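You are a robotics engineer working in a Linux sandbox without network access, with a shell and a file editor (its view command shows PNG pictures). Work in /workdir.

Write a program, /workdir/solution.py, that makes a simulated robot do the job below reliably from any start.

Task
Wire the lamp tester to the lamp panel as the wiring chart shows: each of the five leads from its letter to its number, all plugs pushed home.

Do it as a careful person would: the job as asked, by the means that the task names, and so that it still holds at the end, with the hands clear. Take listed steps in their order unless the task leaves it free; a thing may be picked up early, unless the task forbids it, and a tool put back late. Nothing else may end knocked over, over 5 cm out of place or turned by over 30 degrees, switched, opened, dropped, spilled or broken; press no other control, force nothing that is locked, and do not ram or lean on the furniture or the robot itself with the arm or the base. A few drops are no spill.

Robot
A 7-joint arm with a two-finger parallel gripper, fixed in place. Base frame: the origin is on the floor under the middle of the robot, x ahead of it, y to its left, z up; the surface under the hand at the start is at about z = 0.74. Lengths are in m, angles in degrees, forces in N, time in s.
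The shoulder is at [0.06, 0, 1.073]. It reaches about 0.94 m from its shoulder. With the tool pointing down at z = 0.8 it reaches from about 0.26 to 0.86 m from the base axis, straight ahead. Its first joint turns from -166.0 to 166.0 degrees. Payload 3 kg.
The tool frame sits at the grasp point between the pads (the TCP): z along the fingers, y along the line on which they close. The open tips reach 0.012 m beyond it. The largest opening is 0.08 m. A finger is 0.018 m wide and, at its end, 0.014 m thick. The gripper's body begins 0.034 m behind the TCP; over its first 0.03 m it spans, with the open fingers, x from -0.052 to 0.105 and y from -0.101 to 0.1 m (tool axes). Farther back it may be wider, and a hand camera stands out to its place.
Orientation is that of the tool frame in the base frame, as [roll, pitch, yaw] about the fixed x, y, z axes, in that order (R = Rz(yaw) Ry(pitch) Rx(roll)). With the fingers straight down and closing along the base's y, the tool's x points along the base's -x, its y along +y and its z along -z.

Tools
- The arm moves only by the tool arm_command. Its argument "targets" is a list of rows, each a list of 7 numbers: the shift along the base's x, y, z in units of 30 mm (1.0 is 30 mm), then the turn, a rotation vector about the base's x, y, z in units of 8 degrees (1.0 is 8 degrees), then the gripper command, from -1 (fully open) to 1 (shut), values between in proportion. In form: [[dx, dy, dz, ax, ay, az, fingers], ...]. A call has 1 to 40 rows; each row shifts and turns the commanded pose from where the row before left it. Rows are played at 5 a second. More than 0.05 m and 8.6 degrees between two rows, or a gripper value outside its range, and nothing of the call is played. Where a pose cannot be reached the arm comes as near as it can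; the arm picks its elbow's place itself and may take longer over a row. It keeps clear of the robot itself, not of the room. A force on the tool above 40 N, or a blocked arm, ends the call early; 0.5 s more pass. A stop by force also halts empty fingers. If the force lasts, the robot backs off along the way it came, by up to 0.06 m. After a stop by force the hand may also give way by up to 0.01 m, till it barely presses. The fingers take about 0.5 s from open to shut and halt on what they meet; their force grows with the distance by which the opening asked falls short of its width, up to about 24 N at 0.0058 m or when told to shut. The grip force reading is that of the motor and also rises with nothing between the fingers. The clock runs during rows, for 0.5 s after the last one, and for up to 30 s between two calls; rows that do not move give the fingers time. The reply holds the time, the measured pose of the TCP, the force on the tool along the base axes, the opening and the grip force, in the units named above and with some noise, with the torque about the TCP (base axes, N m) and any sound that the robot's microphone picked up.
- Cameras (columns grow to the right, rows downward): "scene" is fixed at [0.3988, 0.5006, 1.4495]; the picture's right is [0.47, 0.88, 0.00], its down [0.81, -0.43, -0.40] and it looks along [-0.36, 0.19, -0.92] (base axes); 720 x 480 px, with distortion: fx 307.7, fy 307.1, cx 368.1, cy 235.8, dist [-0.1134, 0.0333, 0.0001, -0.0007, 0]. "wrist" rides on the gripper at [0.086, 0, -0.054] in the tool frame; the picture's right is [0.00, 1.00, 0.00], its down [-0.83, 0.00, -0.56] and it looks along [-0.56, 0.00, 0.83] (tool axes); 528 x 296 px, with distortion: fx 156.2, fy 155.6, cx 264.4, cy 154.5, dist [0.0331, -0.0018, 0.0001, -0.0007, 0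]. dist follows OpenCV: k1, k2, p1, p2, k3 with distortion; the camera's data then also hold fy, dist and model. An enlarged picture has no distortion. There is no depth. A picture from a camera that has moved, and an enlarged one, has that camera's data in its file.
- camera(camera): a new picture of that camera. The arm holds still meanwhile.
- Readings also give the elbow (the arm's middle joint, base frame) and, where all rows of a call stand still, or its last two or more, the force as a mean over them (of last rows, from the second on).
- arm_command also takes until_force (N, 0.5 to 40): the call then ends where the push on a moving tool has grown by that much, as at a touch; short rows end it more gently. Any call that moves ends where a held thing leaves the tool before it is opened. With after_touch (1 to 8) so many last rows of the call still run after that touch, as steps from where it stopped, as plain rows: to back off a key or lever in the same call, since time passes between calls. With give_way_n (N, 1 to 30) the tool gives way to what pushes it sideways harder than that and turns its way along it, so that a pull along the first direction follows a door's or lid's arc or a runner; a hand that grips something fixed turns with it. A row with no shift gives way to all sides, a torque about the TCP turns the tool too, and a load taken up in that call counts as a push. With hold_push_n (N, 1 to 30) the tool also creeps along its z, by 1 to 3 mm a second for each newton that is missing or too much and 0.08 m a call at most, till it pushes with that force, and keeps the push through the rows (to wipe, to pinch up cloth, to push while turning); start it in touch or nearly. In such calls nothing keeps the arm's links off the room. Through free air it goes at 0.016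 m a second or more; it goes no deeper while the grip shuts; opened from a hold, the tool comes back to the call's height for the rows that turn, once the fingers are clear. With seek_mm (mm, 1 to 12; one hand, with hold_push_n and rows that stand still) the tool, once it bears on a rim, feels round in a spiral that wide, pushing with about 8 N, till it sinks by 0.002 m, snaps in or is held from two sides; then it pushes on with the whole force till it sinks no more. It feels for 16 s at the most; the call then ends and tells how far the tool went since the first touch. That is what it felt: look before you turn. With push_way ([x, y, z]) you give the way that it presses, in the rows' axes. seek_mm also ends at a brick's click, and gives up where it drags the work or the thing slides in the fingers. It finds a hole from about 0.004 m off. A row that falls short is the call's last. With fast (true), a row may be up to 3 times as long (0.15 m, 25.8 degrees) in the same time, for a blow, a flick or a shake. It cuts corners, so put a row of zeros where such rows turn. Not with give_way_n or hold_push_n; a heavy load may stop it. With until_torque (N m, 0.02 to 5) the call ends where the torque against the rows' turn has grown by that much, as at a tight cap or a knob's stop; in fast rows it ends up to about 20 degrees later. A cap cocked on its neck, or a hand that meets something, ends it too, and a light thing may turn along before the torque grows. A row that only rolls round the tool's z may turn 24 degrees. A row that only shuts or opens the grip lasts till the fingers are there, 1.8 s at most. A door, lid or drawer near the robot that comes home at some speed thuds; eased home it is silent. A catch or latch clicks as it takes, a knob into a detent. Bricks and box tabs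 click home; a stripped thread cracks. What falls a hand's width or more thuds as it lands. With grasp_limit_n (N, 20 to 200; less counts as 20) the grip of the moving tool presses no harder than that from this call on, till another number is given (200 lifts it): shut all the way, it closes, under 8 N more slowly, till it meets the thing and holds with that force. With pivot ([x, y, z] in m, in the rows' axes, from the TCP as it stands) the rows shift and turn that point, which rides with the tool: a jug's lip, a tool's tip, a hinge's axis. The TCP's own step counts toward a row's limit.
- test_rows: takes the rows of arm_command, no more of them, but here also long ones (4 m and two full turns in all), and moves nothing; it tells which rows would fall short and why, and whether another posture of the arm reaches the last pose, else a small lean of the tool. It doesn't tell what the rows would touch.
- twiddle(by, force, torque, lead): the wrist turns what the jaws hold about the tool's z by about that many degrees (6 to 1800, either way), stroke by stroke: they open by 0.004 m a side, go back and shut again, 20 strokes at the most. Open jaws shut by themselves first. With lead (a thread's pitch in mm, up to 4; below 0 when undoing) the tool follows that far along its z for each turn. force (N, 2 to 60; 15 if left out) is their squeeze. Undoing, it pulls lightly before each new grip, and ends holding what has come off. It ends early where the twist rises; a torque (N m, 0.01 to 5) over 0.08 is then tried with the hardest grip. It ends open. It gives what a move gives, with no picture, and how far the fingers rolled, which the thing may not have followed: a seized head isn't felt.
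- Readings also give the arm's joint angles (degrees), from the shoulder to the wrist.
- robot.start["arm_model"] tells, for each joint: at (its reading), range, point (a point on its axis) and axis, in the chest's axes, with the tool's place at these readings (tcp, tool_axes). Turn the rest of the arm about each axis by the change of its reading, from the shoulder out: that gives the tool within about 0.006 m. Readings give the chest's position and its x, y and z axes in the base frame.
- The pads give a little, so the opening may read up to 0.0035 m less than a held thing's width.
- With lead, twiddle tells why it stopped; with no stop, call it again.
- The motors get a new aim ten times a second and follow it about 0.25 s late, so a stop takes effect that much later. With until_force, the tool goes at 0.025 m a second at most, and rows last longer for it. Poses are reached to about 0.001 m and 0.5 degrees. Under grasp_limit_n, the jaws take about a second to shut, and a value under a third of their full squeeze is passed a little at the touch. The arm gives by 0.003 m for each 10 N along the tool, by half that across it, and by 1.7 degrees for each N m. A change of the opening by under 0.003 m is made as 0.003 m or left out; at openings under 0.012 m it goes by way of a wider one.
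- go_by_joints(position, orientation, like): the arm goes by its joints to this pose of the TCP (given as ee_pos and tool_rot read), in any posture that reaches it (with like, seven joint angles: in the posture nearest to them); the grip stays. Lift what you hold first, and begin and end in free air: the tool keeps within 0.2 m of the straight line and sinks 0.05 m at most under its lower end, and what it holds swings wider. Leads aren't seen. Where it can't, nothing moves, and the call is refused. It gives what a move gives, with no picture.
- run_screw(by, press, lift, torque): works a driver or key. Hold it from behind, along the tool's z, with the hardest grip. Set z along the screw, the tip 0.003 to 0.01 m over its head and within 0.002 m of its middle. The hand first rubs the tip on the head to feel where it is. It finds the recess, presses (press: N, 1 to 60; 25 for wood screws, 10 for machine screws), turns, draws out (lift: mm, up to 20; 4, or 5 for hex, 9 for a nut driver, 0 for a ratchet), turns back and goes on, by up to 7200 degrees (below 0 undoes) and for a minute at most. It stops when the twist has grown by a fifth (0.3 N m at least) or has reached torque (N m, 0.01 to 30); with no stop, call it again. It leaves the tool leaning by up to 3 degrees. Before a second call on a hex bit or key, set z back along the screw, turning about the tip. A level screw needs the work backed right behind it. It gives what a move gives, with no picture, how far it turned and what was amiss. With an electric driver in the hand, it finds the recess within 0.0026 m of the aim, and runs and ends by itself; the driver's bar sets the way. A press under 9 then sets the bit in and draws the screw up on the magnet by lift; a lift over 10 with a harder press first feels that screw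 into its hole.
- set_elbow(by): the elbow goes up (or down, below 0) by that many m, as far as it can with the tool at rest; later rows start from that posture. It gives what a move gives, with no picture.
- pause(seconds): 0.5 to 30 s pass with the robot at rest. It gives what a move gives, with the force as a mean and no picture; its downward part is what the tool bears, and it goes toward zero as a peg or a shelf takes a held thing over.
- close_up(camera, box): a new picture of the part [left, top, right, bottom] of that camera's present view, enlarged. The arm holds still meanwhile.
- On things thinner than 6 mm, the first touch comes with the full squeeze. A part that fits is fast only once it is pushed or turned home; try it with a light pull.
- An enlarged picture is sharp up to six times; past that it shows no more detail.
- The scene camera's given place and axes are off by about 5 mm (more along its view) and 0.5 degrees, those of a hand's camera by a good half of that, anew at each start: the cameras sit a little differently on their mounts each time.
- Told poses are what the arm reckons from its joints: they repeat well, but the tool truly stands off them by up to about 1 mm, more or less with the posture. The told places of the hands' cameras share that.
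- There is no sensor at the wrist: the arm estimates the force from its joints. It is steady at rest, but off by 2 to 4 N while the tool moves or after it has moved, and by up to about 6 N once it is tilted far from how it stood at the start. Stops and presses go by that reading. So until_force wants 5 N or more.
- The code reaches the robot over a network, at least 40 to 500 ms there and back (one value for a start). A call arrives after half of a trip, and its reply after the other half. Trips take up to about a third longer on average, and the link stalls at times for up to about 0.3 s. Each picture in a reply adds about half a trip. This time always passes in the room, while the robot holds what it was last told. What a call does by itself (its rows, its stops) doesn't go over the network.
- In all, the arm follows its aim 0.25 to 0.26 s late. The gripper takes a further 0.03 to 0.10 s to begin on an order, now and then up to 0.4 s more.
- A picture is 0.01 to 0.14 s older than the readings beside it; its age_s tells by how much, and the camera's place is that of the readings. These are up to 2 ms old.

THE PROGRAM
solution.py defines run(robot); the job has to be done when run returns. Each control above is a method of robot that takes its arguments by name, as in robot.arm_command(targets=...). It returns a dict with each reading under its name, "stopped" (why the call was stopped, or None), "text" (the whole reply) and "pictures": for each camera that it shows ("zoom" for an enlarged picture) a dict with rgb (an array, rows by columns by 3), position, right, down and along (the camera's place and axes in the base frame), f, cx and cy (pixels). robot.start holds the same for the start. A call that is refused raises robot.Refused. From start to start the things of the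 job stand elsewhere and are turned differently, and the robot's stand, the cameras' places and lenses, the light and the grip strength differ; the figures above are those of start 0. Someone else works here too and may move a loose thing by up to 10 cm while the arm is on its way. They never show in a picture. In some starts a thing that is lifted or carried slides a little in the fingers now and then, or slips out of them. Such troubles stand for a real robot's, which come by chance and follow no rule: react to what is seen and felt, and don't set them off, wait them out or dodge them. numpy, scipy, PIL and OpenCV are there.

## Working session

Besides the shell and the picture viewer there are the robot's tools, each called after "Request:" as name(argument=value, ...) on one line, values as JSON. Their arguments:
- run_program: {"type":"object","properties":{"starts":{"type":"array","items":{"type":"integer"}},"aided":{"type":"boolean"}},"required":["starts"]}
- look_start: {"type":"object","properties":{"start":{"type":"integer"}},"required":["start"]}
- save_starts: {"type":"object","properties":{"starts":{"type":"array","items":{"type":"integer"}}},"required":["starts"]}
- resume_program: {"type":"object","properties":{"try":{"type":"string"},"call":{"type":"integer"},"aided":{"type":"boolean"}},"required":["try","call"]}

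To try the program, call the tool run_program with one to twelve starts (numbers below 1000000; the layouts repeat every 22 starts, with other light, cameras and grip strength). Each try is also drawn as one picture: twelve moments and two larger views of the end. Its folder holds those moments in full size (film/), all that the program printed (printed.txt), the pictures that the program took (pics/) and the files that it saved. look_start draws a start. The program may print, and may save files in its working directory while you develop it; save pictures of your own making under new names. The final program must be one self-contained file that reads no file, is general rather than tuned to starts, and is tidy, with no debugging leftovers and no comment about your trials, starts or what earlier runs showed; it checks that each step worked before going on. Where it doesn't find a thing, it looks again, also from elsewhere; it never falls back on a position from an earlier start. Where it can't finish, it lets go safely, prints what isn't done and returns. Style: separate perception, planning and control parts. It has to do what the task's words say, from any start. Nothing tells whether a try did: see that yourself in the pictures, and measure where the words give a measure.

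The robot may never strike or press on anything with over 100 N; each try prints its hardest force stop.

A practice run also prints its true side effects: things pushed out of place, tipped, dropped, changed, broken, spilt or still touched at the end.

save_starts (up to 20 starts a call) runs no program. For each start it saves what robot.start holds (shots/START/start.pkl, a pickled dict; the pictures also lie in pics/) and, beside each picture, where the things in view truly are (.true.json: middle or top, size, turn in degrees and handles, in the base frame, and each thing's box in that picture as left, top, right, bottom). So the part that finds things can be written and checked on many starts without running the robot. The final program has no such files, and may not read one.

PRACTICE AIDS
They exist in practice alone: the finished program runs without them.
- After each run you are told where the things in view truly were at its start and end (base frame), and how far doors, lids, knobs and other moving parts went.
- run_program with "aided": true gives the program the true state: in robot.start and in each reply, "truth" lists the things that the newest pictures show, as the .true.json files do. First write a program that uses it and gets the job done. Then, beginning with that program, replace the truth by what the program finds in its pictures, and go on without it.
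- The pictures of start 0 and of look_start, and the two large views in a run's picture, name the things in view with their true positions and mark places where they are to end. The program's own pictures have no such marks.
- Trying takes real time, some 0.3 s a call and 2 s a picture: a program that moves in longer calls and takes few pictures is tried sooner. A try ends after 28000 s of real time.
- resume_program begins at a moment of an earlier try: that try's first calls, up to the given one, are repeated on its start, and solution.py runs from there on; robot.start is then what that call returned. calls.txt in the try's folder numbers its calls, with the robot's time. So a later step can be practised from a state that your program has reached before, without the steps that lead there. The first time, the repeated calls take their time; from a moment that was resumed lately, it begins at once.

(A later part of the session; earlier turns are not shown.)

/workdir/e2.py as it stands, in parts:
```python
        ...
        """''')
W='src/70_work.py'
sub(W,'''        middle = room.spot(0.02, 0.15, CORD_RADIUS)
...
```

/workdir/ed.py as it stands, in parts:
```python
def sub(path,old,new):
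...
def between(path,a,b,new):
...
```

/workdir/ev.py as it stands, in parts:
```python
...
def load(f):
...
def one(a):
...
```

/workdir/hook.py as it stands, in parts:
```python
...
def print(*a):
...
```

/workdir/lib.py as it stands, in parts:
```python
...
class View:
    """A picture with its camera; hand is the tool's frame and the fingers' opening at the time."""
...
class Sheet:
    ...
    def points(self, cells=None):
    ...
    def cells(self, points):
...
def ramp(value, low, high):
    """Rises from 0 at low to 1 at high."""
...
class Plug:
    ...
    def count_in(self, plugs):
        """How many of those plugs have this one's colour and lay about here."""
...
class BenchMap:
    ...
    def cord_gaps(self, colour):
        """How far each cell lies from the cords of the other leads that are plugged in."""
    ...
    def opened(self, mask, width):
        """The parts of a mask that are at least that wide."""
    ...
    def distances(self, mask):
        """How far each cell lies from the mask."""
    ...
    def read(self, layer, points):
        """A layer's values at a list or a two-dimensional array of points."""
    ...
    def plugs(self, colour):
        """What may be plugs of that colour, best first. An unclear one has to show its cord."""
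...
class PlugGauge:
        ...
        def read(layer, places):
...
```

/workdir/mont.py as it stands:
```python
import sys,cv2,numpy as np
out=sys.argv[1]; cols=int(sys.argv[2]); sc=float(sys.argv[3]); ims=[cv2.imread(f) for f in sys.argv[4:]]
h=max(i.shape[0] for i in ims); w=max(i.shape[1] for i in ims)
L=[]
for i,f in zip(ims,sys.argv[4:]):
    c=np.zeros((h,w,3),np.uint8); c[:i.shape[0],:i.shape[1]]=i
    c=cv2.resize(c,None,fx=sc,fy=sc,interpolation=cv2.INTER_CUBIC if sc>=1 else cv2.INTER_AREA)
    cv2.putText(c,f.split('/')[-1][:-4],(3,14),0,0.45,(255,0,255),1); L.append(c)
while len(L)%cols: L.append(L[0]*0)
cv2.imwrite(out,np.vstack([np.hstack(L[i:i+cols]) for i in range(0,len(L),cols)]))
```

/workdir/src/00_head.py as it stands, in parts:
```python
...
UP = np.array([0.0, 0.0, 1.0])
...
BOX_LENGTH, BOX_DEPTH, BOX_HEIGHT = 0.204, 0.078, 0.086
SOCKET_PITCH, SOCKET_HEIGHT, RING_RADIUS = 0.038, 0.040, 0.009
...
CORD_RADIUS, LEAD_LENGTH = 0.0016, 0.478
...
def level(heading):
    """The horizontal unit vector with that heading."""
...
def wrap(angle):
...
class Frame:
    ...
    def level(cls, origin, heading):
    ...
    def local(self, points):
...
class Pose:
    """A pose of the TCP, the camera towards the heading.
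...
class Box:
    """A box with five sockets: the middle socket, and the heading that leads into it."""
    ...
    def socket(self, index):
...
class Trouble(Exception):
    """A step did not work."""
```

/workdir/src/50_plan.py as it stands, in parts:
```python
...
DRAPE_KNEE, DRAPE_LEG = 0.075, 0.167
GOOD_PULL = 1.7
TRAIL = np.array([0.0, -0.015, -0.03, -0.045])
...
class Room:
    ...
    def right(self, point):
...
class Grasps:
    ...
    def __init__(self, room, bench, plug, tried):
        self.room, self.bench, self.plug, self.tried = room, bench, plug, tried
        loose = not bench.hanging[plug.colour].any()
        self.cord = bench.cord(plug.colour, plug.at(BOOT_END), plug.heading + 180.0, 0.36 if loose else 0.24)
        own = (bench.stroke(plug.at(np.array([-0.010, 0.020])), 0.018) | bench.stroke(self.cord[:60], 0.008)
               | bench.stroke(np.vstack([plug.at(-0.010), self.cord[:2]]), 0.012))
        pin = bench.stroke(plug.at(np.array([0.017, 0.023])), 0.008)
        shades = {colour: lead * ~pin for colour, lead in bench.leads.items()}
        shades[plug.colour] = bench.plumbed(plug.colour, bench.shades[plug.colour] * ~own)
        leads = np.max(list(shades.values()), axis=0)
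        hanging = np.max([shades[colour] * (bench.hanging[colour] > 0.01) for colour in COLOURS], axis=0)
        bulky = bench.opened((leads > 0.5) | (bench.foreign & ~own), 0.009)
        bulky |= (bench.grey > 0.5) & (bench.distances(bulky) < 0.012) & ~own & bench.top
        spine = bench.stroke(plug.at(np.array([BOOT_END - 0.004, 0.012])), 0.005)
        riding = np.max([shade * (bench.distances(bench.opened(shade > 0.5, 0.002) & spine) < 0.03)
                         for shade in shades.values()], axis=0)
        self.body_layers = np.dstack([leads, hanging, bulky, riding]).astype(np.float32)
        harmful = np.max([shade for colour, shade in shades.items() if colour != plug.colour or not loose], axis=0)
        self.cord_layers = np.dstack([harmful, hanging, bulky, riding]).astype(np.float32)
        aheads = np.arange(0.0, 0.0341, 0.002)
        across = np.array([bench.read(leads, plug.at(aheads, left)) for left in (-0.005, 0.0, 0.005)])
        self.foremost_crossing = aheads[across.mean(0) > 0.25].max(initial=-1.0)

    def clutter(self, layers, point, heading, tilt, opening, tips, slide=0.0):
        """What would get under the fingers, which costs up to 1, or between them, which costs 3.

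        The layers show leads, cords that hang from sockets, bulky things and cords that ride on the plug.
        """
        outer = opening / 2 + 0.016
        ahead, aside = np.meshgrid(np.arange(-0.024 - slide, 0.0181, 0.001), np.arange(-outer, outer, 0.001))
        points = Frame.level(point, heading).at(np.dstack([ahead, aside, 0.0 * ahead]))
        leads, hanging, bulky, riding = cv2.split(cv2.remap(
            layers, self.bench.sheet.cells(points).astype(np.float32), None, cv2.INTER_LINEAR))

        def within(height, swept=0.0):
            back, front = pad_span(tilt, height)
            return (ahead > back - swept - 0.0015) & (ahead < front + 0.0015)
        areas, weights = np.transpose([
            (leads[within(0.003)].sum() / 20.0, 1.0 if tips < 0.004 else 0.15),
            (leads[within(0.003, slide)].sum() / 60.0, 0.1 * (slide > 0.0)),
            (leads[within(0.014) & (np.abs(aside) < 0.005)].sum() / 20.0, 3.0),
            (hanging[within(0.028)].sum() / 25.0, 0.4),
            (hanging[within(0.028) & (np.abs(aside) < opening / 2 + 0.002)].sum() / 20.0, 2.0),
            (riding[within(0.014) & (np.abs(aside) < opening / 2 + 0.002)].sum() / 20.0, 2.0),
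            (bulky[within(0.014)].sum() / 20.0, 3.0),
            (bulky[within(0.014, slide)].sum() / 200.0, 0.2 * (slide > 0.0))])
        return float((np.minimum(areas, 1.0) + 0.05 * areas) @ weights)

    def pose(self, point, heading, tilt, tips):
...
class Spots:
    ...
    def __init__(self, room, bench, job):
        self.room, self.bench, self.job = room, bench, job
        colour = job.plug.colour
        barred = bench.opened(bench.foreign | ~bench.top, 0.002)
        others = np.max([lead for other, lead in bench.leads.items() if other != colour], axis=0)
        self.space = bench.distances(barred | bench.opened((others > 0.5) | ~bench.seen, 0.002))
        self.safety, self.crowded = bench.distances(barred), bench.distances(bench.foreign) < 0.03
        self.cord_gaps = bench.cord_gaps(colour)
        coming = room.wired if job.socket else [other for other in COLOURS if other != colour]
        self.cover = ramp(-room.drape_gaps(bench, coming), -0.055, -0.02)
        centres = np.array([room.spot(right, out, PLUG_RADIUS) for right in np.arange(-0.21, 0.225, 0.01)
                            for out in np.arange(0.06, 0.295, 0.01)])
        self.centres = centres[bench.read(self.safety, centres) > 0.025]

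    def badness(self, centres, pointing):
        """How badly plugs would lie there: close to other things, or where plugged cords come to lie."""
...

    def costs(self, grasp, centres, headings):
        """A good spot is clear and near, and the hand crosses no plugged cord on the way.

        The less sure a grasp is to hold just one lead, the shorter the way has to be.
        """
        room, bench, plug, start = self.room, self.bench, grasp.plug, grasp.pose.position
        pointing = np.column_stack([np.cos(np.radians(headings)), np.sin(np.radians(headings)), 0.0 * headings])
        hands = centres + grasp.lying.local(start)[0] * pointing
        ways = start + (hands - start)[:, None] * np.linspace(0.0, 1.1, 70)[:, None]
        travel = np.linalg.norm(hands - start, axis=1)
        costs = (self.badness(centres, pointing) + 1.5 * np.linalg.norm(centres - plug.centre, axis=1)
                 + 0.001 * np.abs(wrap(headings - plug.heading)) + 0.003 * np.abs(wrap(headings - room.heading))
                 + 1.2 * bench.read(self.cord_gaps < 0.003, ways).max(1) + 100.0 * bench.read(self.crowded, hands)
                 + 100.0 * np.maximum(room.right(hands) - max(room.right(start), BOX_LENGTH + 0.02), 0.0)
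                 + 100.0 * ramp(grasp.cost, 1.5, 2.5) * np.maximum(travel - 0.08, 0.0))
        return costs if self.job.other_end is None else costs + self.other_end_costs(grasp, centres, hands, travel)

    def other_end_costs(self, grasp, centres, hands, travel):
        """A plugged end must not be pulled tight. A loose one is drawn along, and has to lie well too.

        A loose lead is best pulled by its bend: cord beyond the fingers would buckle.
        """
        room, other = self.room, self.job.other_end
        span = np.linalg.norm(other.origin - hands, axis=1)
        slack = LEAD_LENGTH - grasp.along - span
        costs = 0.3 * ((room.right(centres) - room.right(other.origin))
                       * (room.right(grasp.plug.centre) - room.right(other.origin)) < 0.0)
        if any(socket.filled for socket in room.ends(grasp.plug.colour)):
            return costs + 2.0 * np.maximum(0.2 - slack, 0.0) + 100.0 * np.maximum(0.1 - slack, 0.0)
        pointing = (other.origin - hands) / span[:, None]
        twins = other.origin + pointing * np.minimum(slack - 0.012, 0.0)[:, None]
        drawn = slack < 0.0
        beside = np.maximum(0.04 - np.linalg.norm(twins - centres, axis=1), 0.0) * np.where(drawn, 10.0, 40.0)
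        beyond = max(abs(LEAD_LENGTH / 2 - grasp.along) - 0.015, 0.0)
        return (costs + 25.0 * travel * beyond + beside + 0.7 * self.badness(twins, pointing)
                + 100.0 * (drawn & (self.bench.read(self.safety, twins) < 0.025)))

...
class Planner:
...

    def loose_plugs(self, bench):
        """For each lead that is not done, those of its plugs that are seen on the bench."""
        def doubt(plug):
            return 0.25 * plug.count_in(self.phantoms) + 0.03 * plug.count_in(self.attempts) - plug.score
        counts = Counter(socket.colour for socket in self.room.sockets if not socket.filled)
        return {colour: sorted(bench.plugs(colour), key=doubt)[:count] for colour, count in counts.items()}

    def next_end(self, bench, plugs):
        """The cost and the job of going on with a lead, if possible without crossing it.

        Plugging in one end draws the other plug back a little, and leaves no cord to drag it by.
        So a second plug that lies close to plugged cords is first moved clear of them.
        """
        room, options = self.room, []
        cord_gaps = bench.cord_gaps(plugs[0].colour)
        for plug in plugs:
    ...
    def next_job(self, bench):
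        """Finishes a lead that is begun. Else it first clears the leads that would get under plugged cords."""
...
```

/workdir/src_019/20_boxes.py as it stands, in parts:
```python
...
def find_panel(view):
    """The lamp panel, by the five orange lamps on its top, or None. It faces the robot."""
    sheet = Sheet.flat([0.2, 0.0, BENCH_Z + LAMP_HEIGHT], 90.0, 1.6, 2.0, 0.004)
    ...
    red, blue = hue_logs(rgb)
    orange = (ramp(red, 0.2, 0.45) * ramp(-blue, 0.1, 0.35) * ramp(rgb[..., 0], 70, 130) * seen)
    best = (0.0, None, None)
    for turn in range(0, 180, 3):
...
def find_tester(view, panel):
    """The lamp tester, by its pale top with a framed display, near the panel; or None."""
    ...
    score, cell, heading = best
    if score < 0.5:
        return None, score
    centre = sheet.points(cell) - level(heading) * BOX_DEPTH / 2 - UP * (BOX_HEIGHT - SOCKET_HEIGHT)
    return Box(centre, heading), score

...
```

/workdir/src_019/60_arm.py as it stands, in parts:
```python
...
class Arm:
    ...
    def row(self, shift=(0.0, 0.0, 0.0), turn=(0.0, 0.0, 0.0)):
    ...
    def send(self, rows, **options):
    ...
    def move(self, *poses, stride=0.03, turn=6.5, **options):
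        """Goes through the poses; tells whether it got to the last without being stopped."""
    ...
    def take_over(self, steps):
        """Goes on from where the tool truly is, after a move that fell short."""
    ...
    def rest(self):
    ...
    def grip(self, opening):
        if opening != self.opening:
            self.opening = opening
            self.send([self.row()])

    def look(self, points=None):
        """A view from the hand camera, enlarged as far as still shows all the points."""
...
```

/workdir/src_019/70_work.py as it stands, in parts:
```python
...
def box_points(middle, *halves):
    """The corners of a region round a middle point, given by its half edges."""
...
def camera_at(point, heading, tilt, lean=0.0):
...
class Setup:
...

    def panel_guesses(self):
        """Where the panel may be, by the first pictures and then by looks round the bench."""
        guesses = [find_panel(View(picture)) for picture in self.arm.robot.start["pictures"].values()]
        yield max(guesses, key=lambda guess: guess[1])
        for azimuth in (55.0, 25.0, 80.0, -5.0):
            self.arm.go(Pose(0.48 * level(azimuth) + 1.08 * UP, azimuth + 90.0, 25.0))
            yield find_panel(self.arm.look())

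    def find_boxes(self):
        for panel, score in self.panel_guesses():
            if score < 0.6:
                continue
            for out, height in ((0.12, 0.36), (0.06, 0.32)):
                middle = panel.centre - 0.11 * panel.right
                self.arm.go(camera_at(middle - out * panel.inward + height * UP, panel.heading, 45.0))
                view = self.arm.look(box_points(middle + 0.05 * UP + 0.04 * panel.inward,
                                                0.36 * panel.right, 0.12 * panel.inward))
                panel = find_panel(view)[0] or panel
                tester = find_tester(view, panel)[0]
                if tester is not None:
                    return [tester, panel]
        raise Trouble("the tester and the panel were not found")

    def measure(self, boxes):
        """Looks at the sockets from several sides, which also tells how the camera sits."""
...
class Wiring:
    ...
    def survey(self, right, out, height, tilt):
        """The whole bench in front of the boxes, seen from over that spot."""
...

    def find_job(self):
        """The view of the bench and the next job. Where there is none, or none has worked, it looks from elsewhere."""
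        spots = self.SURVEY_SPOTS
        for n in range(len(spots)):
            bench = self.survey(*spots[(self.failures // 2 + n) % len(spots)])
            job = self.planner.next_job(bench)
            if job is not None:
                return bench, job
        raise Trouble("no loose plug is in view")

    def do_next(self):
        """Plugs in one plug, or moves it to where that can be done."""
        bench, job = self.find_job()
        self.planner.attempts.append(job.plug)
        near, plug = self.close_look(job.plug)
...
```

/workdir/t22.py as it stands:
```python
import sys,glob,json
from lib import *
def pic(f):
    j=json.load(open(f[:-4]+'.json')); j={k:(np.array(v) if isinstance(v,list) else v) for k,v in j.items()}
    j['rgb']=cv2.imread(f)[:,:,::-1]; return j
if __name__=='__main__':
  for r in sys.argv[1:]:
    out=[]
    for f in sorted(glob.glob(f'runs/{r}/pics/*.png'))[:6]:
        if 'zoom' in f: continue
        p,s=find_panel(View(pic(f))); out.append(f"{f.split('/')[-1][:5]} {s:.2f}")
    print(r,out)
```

View /workdir/v/a.png

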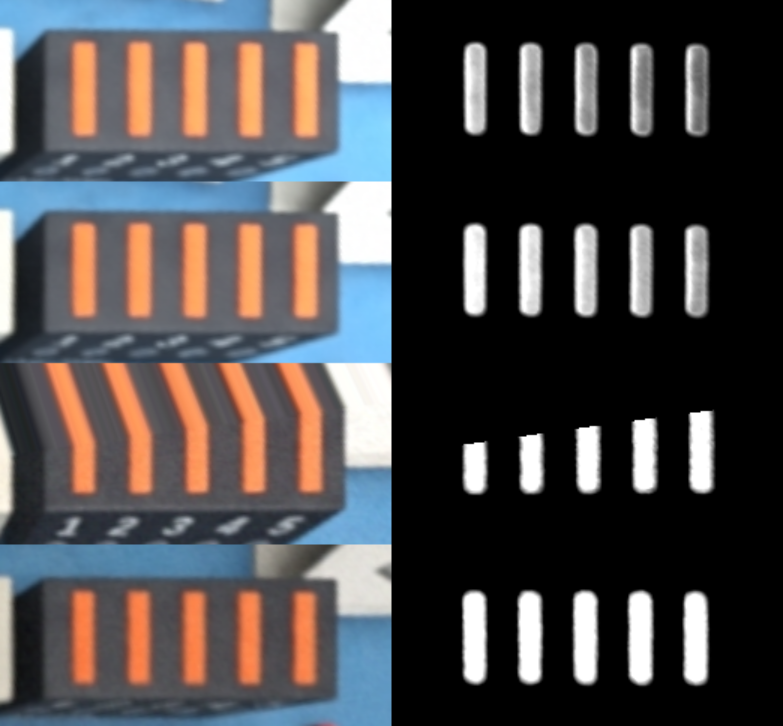

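```bash
cd /workdir && cat > /tmp/e.py <<'EOF'
from ed import *
sub('src/20_boxes.py','orange = (ramp(red, 0.2, 0.45) * ramp(-blue, 0.1, 0.35) * ramp(rgb[..., 0], 70, 130) * seen)','orange = ramp(red, 0.08, 0.25) * ramp(-blue, 0.08, 0.28) * ramp(rgb[..., 0], 70, 130) * seen')
sub('src/70_work.py','azimuth + 90.0, 25.0))','azimuth + 90.0, 38.0))')
EOF
python /tmp/e.py; sh mk.sh; ls shots | tr '\n' ' '; cat > t24.py <<'EOF'
from t22 import *
import pickle,os
for d in sorted(os.listdir('shots'),key=int):
    st=pickle.load(open(f'shots/{d}/start.pkl','rb')); o=[]
    for k,p in st['pictures'].items():
        b,s=find_panel(View(p)); o.append(f"{k[0]} {s:.2f} "+(f"({b.centre[0]:.2f},{b.centre[1]:.2f},{b.heading:.0f})" if b else ''))
    print(d,*o,end=' | ')
EOF
python t24.py; python t22.py 021_start14 019_start14 021_start16  021_start21
```

```text
0 1 10 11 12 13 14 15 16 17 18 19 2 20 21 3 4 5 6 7 8 9 0 s 0.92 (0.32,0.68,135) w 0.49 (0.31,0.68,135) | 1 s 0.68 (0.46,0.65,135) w 0.92 (0.46,0.68,135) | 2 s 0.35  w 0.93 (0.32,0.68,135) | 3 s 0.87 (0.25,0.75,135) w 0.81 (0.24,0.74,135) | 4 s 0.55 (0.39,0.65,135) w 0.83 (0.39,0.68,138) | 5 s 0.57 (0.31,0.59,132) w 0.89 (0.32,0.61,135) | 6 s 0.94 (0.25,0.68,135) w 0.76 (0.24,0.68,135) | 7 s 0.53 (0.36,0.64,135) w 0.28  | 8 s 0.37  w 0.80 (0.28,0.72,132) | 9 s 0.93 (0.32,0.61,135) w 0.52 (0.31,0.61,138) | 10 s 0.57 (0.42,0.65,135) w 0.84 (0.42,0.64,135) | 11 s 0.92 (0.29,0.71,135) w 0.90 (0.28,0.71,135) | 12 s 0.59 (0.31,0.64,132) w 0.71 (0.32,0.68,135) | 13 s 0.95 (0.32,0.68,135) w 0.91 (0.32,0.68,135) | 14 s 0.63 (0.36,0.72,132) w 0.43 (0.35,0.71,135) | 15 s 0.88 (0.35,0.71,135) w 0.83 (0.35,0.72,135) | 16 s 0.55 (0.42,0.71,135) w 0.27  | 17 s 0.66 (0.39,0.68,135) w 0.87 (0.39,0.68,135) | 18 s 0.70 (0.21,0.70,135) w 0.81 (0.21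,0.72,135) | 19 s 0.42 (0.29,0.65,135) w 0.73 (0.28,0.64,138) | 20 s 0.11  w 0.72 (0.36,0.70,132) | 21 s 0.53 (0.24,0.78,132) w 0.31  | 021_start14 ['000_s 0.63', '000_w 0.43', '004_w 0.89', '007_w 0.01', '011_w 0.72', '015_w 0.00']
019_start14 ['000_s 0.63', '000_w 0.43', '003_w 0.88']
021_start16 ['000_s 0.55', '000_w 0.27', '003_w 0.87']
021_start21 ['000_s 0.53', '000_w 0.31', '003_w 0.69']
```

```bash
cd /workdir && awk '{n=substr($1,2)+0; if(n>=31&&n<=104||n>=158&&n<=178) print}' runs/021_start16/log.txt | cut -c1-260; awk '{n=substr($1,2)+0; if(n>=25&&n<=48) print}' runs/021_start15/log.txt | cut -c1-260;  python mont.py v/a.png 3 1 runs/021_start16/s031.png runs/021_start16/s051.png runs/021_start16/s068.png runs/021_start16/s085.png runs/021_start16/s104.png runs/021_start16/s158.png
```

```text
[31 35s] SURVEY r(98,82)h11s0.93 r(141,69)h14s0.91 y(206,58)h-2s0.90 y(252,54)h-6s0.89 g(-42,111)h-3s0.89 g(-89,107)h-3s0.85 b(224,153)h-12s0.91 b(177,142)h-12s0.91 b(167,190)h-14s0.44 b(127,342)h170s0.41 w(42,78)h-21s0.91 w(4,61)h-21s0.87 w(-11,96)h-17s0.47 w
[31 35s] JOB green(-42,111)h-3s0.89 CLEAR
[34 48s]  close green(-40,112)h-3s1.00 (array([-0.7,  0.2, -0.1]), 0, 90)
[35 48s]  grasp CORD cost 0.58 skew -155 tilt 0 off -203.3 tips 0.4 slide 0 draw 0.008
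[43 65s]  took w 0.0025 off [-0.5 -0.1  0.5] F [-0.5  0.9  3.3]
[43 65s]  MOVE to (13,270) turn 34
[51 83s] SURVEY r(140,69)h14s0.93 r(97,82)h11s0.93 r(166,160)h-158s0.49 y(206,58)h-2s0.91 y(252,54)h-6s0.90 g(-14,299)h49s0.85 g(-37,332)h36s0.82 b(177,143)h-12s0.90 b(225,153)h-14s0.89 b(167,190)h-14s0.45 b(181,313)h169s0.42 w(34,102)h-1s0.92 w(-10,105)h1s0.9
[51 83s] JOB white(34,102)h-1s0.92 CLEAR
[54 97s]  close white(36,105)h-1s1.00 (array([ 0.4,  0.1, -0.1]), 0, 90)
[55 97s]  grasp CORD cost 0.51 skew -4 tilt 0 off -175.9 tips 0.4 slide 0 draw 0.008
[62 107s] PRINT Trying again: the fingers met something above the white plug. w 0.0025
[68 114s] SURVEY r(98,82)h11s0.94 r(140,70)h13s0.93 r(166,160)h-158s0.50 y(206,58)h-2s0.92 y(251,55)h-6s0.90 g(-15,301)h54s0.84 g(-36,332)h36s0.83 b(177,143)h-12s0.90 b(226,153)h-14s0.90 b(167,190)h-14s0.44 b(127,342)h170s0.41 w(34,104)h-1s0.93 w(-10,106)h1s0.
[68 114s] JOB white(34,104)h-1s0.93 CLEAR
[71 127s]  close white(36,106)h-2s1.00 (array([-0.1,  0.3, -0.1]), 0, 90)
[72 127s]  grasp CORD cost 0.57 skew -6 tilt 0 off -199.7 tips 0.4 slide 0 draw 0.008
[79 136s]    cmd {'until_force': 8.0} stop: stopped in row 6: the force on the tool changed by as much as was aske heard: None  F [1.5, 0.0, 2.4] w 0.0134
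[79 138s] PRINT Trying again: the fingers met something above the white plug. w 0.0025
[85 145s] SURVEY r(100,81)h10s0.91 r(142,69)h13s0.88 r(168,164)h-159s0.55 r(184,267)h-169s0.41 y(209,57)h-3s0.84 y(255,54)h-7s0.79 g(-13,299)h46s0.86 b(180,142)h-12s0.82 b(225,152)h-13s0.79 b(187,275)h-8s0.51 b(203,239)h-25s0.49 w(35,103)h-2s0.96 w(-8,105)h2s0
[85 145s] JOB white(-8,105)h2s0.95 CLEAR
[88 157s]  close white(-8,107)h3s1.00 (array([-0.5,  0.6, -0.1]), -1, 90)
[89 157s]  grasp CORD cost 0.63 skew 148 tilt 0 off -175.7 tips 0.4 slide 0 draw 0.008
[97 172s]  took w 0.002 off [-0.4 -0.3  0.7] F [-0.5  0.2  3.9]
[97 172s]  MOVE to (-87,290) turn -27
[100 178s]    cmd {} stop:  heard: thud  F [1.4, 0.8, 1.0] w 0.0199
[101 179s]    cmd {} stop:  heard: thud, thud  F [1.3, 1.4, -1.3] w 0.0199
[104 186s] SURVEY r(98,82)h10s0.93 r(141,69)h14s0.91 r(167,160)h-158s0.49 y(206,58)h-2s0.92 y(251,54)h-6s0.90 b(177,142)h-12s0.91 b(226,153)h-14s0.90 b(167,190)h-14s0.44 b(127,340)h168s0.41
[104 186s] JOB yellow(206,58)h-2s0.92 socket 2 of the tester
[158 275s] SURVEY r(98,82)h11s0.92 r(141,69)h15s0.74 y(141,74)h162s0.56 b(225,152)h-18s0.90 b(178,143)h-15s0.89 b(168,179)h-13s0.45 b(185,270)h0s0.43
[158 275s] JOB red(98,82)h11s0.92 CLEAR
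[161 285s]  close red(99,84)h11s1.00 (array([ 0.2,  0.4, -0.1]), -1, 90)
[162 285s]  grasp CORD cost 1.27 skew -118 tilt 0 off -216.6 tips 0.4 slide 0 draw 0.008
[171 302s]    cmd {} stop: stopped in row 1: the force on the tool passed its limit at 40 N (the readings are from after the stop); the commanded pose is now the measured one heard: None  F [0.7, 0.4, -1.0] w 0.014
[171 303s] PRINT Trying again: the red lead is not held properly. w 0.014
[178 318s] SURVEY r(97,75)h13s0.94 r(144,85)h15s0.79 r(166,152)h-155s0.49 r(192,273)h-175s0.48 y(140,77)h-27s0.53 b(178,143)h-15s0.90 b(224,152)h-16s0.89 b(169,178)h-17s0.43 b(194,273)h-6s0.42
[178 318s] JOB blue(224,152)h-16s0.89 socket 5 of the panel
[28 34s] SURVEY r(149,97)h-10s0.94 r(103,93)h3s0.94 r(126,313)h141s0.44 y(273,141)h13s0.93 y(316,131)h13s0.90 g(-46,89)h6s0.86 g(-91,93)h7s0.85 b(186,153)h-21s0.91 b(230,163)h-22s0.89 b(181,298)h170s0.42 b(143,244)h-6s0.41 w(41,78)h16s0.90 w(-5,79)h23s0.88 w(1
[28 34s] JOB green(-91,93)h7s0.85 CLEAR
[31 48s]  close green(-87,95)h5s1.00 (array([-0.3, -0.3,  0.5]), 0, 90)
[32 48s]  grasp CORD cost 0.57 skew 149 tilt 0 off -208.8 tips 0.4 slide 0 draw 0.008
[37 59s]    cmd {'until_force': 8.0} stop: stopped in row 6: the force on the tool passed its limit at 40 N (the readings are from after the stop); the commanded pose is now the measured one heard: None  F [0.3, 1.6, 1.5] w 0.0149
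[38 62s]  took w 0.0023 off [ 0.4 -0.4  0.4] F [-1.3  1.6  0.6]
[38 62s]  MOVE to (-87,150) turn -12
[45 75s] SURVEY r(148,96)h-10s0.93 r(104,93)h3s0.93 r(138,280)h174s0.45 r(126,313)h140s0.43 y(274,140)h13s0.93 y(318,130)h12s0.90 g(-39,184)h-3s0.89 g(-89,180)h-7s0.86 b(186,153)h-22s0.91 b(229,162)h-22s0.89 b(131,300)h169s0.52 b(142,256)h159s0.45 w(40,78)h16s
[45 75s] JOB white(40,78)h16s0.91 CLEAR
[48 88s]  close white(43,81)h16s1.00 (array([0. , 0.7, 0.5]), 0, 90)
```

View /workdir/v/a.png

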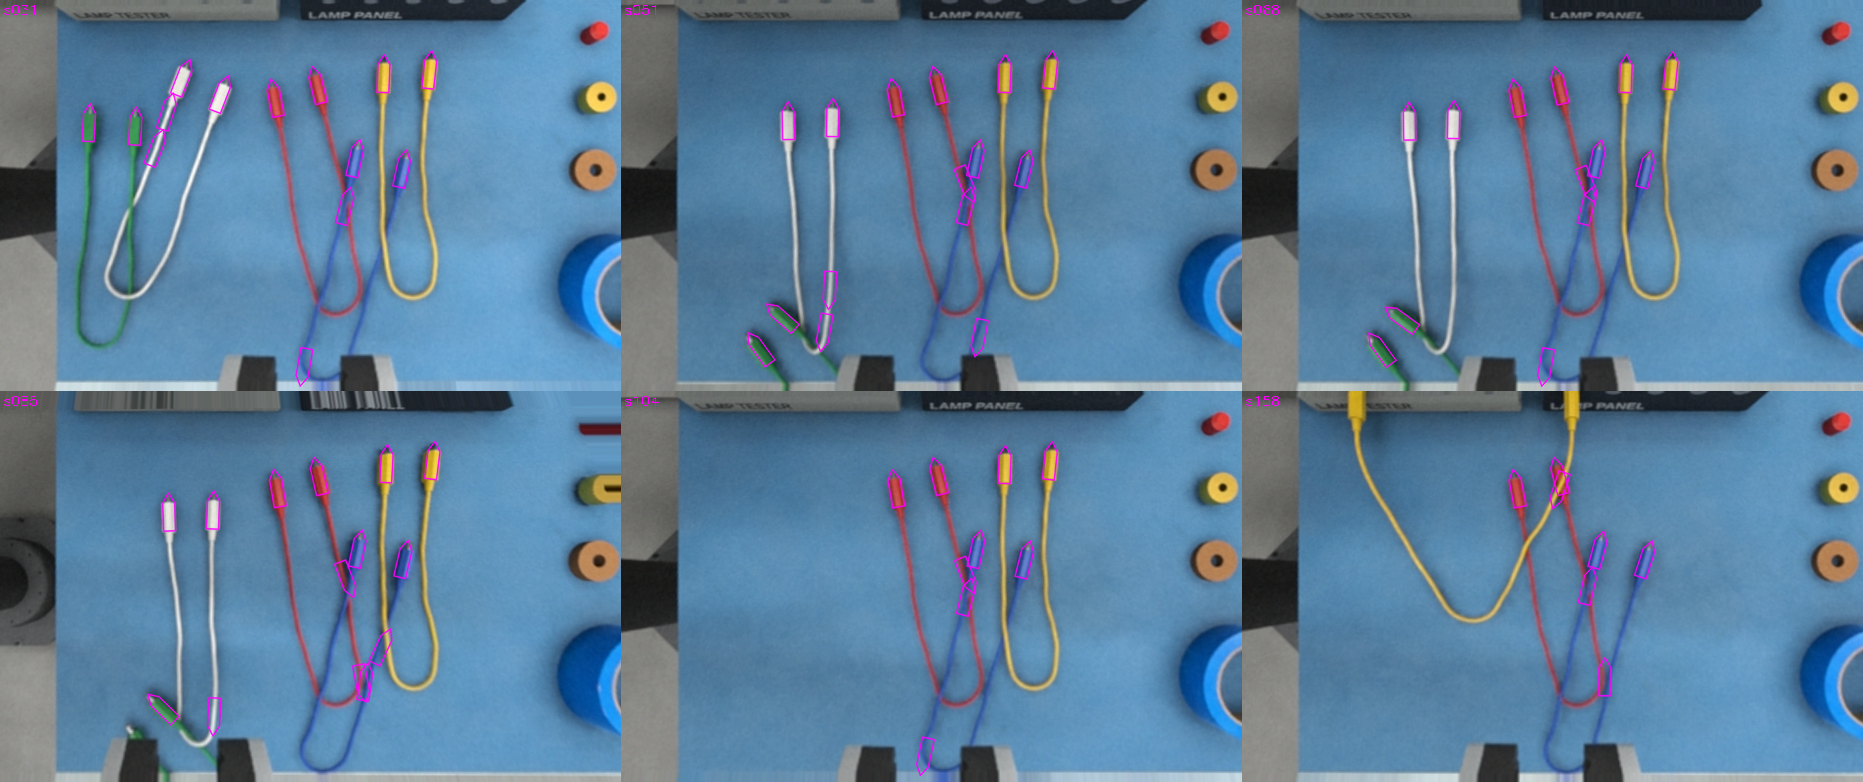

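```bash
cd /workdir && sed -n '/draw = 0.036/,/def in_room/p' src/50_plan.py; sed -n '/def on_cord(self, index/,/def in_room/p' src_019/50_plan.py
```

```text
        draw = 0.036 if self.foremost_crossing > offset + slide else 0.008
        return Grasp(plug, entry, pose, opening, lying, draw, cost)

    def on_cord(self, index, skew, tilt):
        """The fingers open just wide enough for the piece of cord that passes between them."""
        plug, piece = self.plug, self.cord[max(index - 3, 0):index + 4]
        across = Frame.level(self.cord[index], heading_of(piece[0] - piece[-1]) + skew)
        aside = across.local(piece)[:, 1]
        point, opening = across.at([0.0, (aside.min() + aside.max()) / 2, 0.0]), np.ptp(aside) + 0.013
        pose = self.pose(point, heading_of(across.axes[:, 0]), tilt, CORD_TIPS)
        heading = heading_of(plug.centre - point)
        along = 0.004 * index - BOOT_END
        length = max((np.linalg.norm(plug.centre - point) + along) / 2, along - 0.03)
        cost = (1.5 * self.clutter(self.cord_layers, point, pose.heading, tilt, opening, CORD_TIPS)
                + self.repetition(pose) + 0.3 + 0.002 * index + 0.004 * tilt + 10.0 * opening)
        return Grasp(plug, pose, pose, opening, Frame.level(point + length * level(heading), heading), 0.008, cost, along)

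    def in_room(self, grasps):
    def on_cord(self, index, skew, tilt):
        """The fingers open just wide enough for the piece of cord that passes between them."""
        plug, piece = self.plug, self.cord[max(index - 3, 0):index + 4]
        across = Frame.level(self.cord[index], heading_of(piece[0] - piece[-1]) + skew)
        aside = across.local(piece)[:, 1]
        point, opening = across.at([0.0, (aside.min() + aside.max()) / 2, 0.0]), np.ptp(aside) + 0.013
        pose = self.pose(point, heading_of(across.axes[:, 0]), tilt, CORD_TIPS)
        heading = heading_of(plug.centre - point)
        length = (np.linalg.norm(plug.centre - point) + 0.004 * index - BOOT_END) / 2
        cost = (1.5 * self.clutter(self.cord_layers, point, pose.heading, tilt, opening, CORD_TIPS)
                + self.repetition(pose) + 0.3 + 0.002 * index + 0.004 * tilt + 10.0 * opening)
        return Grasp(plug, pose, pose, opening, Frame.level(point + length * level(heading), heading), 0.008, cost, True)

    def in_room(self, grasps):
```

```bash
cd /workdir && cat > /tmp/e.py <<'EOF'
from ed import *
p='src/50_plan.py'
# own cord under the finger tips
sub(p,"self.body_layers = np.dstack([leads, hanging, bulky, riding]).astype(np.float32)","self.body_layers = np.dstack([leads, hanging, bulky, riding, 0.0 * leads]).astype(np.float32)")
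sub(p,"self.cord_layers = np.dstack([harmful, hanging, bulky, riding]).astype(np.float32)","self.cord_layers = np.dstack([harmful, hanging, bulky, riding, bench.leads[plug.colour]]).astype(np.float32)")
sub(p,"""        The layers show leads, cords that hang from sockets, bulky things and cords that ride on the plug.
""","""        The layers show leads, cords that hang from sockets, bulky things, cords that ride on the plug
        and the cord that is to be taken.
""")
sub(p,"""        leads, hanging, bulky, riding = cv2.split(cv2.remap(
            layers, self.bench.sheet.cells(points).astype(np.float32), None, cv2.INTER_LINEAR))
""","""        cells = self.bench.sheet.cells(points).astype(np.float32)
        leads, hanging, bulky, riding, taken = (cv2.remap(layer, cells, None, cv2.INTER_LINEAR) for layer in layers)
""")
sub(p,"np.dstack([leads, hanging, bulky, riding, 0.0 * leads]).astype(np.float32)","np.float32([leads, hanging, bulky, riding, 0.0 * leads])")
sub(p,"np.dstack([harmful, hanging, bulky, riding, bench.leads[plug.colour]]).astype(np.float32)","np.float32([harmful, hanging, bulky, riding, bench.leads[plug.colour]])")
sub(p,"""            (leads[within(0.003, slide)].sum() / 60.0""","""            (taken[within(0.003) & (np.abs(aside) > opening / 2)].sum() / 20.0, 0.7),
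            (leads[within(0.003, slide)].sum() / 60.0""")
# edges and sweep
sub(p,"""        self.cord_gaps = bench.cord_gaps(colour)
        coming""","""        self.cord_gaps = bench.cord_gaps(colour)
        self.by_plugs = bench.distances(bench.opened(others > 0.5, 0.009)) < 0.015
        self.left_edge, self.front_edge = room.right(bench.points[bench.top]).min(), room.out(bench.points[bench.top]).max()
        coming""")
between(p,'    def costs(self, grasp, centres, headings):','    def other_end_costs(','''    def costs(self, grasp, centres, headings):
        """A good spot is clear and near. On the way the hand crosses no plugged cord, sweeps no plug along
        and stays over the bench. The less sure a grasp is to hold just one lead, the shorter the way has to be.
        """
        room, bench, plug, start = self.room, self.bench, grasp.plug, grasp.pose.position
        pointing = np.column_stack([np.cos(np.radians(headings)), np.sin(np.radians(headings)), 0.0 * headings])
        hands = centres + grasp.lying.local(start)[0] * pointing
        ways = start + (hands - start)[:, None] * np.linspace(0.0, 1.1, 70)[:, None]
        tracks = plug.centre + (centres - plug.centre)[:, None] * np.linspace(0.1, 1.0, 20)[:, None]
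        travel = np.linalg.norm(hands - start, axis=1)
        astray = np.max([room.right(hands) - max(room.right(start), BOX_LENGTH + 0.02), self.left_edge - room.right(hands),
                         room.out(hands) - self.front_edge - 0.02, bench.read(self.crowded, hands),
                         ramp(grasp.cost, 1.5, 2.5) * (travel - 0.08), 0.0 * travel], axis=0)
        costs = (self.badness(centres, pointing) + 1.5 * np.linalg.norm(centres - plug.centre, axis=1)
                 + 0.001 * np.abs(wrap(headings - plug.heading)) + 0.003 * np.abs(wrap(headings - room.heading))
                 + 1.2 * bench.read(self.cord_gaps < 0.003, ways).max(1) + 100.0 * astray
                 + 0.6 * grasp.on_cord * bench.read(self.by_plugs, np.hstack([ways, tracks])).max(1))
        return costs if self.job.other_end is None else costs + self.other_end_costs(grasp, centres, hands, travel)

''')
sub(p,"""        A loose lead is best pulled by its bend: cord beyond the fingers would buckle.
""","""        A loose lead is best pulled by its bend, as cord beyond the fingers would buckle.
        If much of its cord came to hang over the bench's edge, it would slide off.
""")
sub(p,"""        return (costs + 25.0 * travel * beyond + beside + 0.7 * self.badness(twins, pointing)
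""","""        overhang = LEAD_LENGTH + room.out(centres) + room.out(twins) - 2.0 * self.front_edge
        return (costs + 25.0 * travel * beyond + beside + 0.7 * self.badness(twins, pointing)
                + 5.0 * np.maximum(overhang - 0.08, 0.0) + 100.0 * np.maximum(overhang - 0.16, 0.0)
""")
sub(p,"GOOD_PULL = 1.7","GOOD_PULL = 1.4")
between(p,'    def loose_plugs(self, bench):','    def next_end(','''    def trust(self, plug):
        """How sure it is that a plug lies there, given the close looks that have not shown one."""
        return plug.score - 0.2 * plug.count_in(self.phantoms)

    def is_sure(self, job):
        """Whether the job's plug is seen clearly, and no lead that is begun would have to wait for it."""
        begun = {socket.colour for socket in self.room.filled} - set(self.room.wired)
        return self.trust(job.plug) > 0.65 and (not begun or job.plug.colour in begun)

    def loose_plugs(self, bench):
        """For each lead that is not done, those of its plugs that are seen on the bench."""
        counts = Counter(socket.colour for socket in self.room.sockets if not socket.filled)
        return {colour: sorted((plug for plug in bench.plugs(colour) if self.trust(plug) > 0.15),
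                               key=lambda plug: 0.03 * plug.count_in(self.attempts) - self.trust(plug))[:count]
                for colour, count in counts.items()}

''')
p='src/70_work.py'
between(p,'    def find_job(self):','    def do_next(self):','''    def find_job(self):
        """The view of the bench and the next job. Where that is unsure, or none has worked, it looks from elsewhere."""
        spots, found = self.SURVEY_SPOTS, []
        for n in range(len(spots)):
            bench = self.survey(*spots[(self.failures // 2 + n) % len(spots)])
            job = self.planner.next_job(bench)
            if job is not None and self.planner.is_sure(job):
                return bench, job
            found += [(bench, job)] if job else []
        if not found:
            raise Trouble("no loose plug is in view")
        return max(found, key=lambda sight: self.planner.trust(sight[1].plug))

''')
between(p,'    def panel_guesses(self):','    def measure(self, boxes):','''    def panel_guesses(self):
        """Where the panel may be, by the first pictures and then by looks round the bench."""
        guesses = [find_panel(View(picture)) for picture in self.arm.robot.start["pictures"].values()]
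        yield max(guesses, key=lambda guess: guess[1])
        for azimuth in (55.0, 25.0, 80.0, -5.0):
            if self.arm.move(Pose(0.48 * level(azimuth) + 1.08 * UP, azimuth + 90.0, 38.0)):
                yield find_panel(self.arm.look())

    def find_boxes(self):
        for panel, score in self.panel_guesses():
            for out, height in ((0.12, 0.36), (0.06, 0.32)) if score > 0.55 else ():
                middle = panel.centre - 0.11 * panel.right
                self.arm.move(camera_at(middle - out * panel.inward + height * UP, panel.heading, 45.0))
                view = self.arm.look(box_points(middle + 0.05 * UP + 0.04 * panel.inward,
                                                0.36 * panel.right, 0.12 * panel.inward))
                panel = find_panel(view)[0] or panel
                tester = find_tester(view, panel)
                if tester is not None:
                    return [tester, panel]
        raise Trouble("the tester and the panel were not found")

''')
sub('src/20_boxes.py','''    if score < 0.5:
        return None, score
    centre = sheet.points(cell) - level(heading) * BOX_DEPTH / 2 - UP * (BOX_HEIGHT - SOCKET_HEIGHT)
    return Box(centre, heading), score''','''    if score < 0.5:
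        return None
    return Box(sheet.points(cell) - level(heading) * BOX_DEPTH / 2 - UP * (BOX_HEIGHT - SOCKET_HEIGHT), heading)''')
p='src/60_arm.py'
sub(p,'''        if opening != self.opening:
            self.opening = opening
            self.send([self.row()])
''','''        """Opens or shuts the fingers. A jolt halts them; then they are told once more."""
        if opening != self.opening:
            self.opening = opening
            self.rest()
            if self.reply["stopped"]:
                self.take_over([])
                self.rest()
''')
EOF
python /tmp/e.py && sh mk.sh && python t21.py 019_start14 019_start16 019_start9 019_start18 019_start15 019_start10 021_start20:146 021_start16:231 021_start21
```

```text
019_start14 ('red', 'yellow', 'blue', 'green', 'white') 6.4s
   green(-43,20)h-15s0.85 along 248 c0.58 tot 0.97 (-67,150) hand (-109,378) 1.1s
019_start16 ('yellow', 'blue', 'green', 'red', 'white') 5.0s
   green(-44,110)h-2s0.89 along 232 c0.57 tot 1.31 (-57,160) hand (-113,378) 0.6s
019_start9 ('blue', 'green', 'red', 'yellow', 'white') 5.0s
019_start18 ('blue', 'white', 'green', 'red', 'yellow') 5.8s
019_start15 ('red', 'yellow', 'blue', 'green', 'white') 5.4s
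   green(-90,92)h6s0.83 along 256 c0.58 tot 0.66 (-87,140) hand (-74,373) 0.9s
019_start10 ('blue', 'green', 'red', 'yellow', 'white') 6.5s
021_start20:146 ('green', 'red', 'yellow') 5.8s
021_start16:231 ('red',) 1.2s
021_start21 ('white', 'red', 'yellow', 'green', 'blue') 9.1s
```

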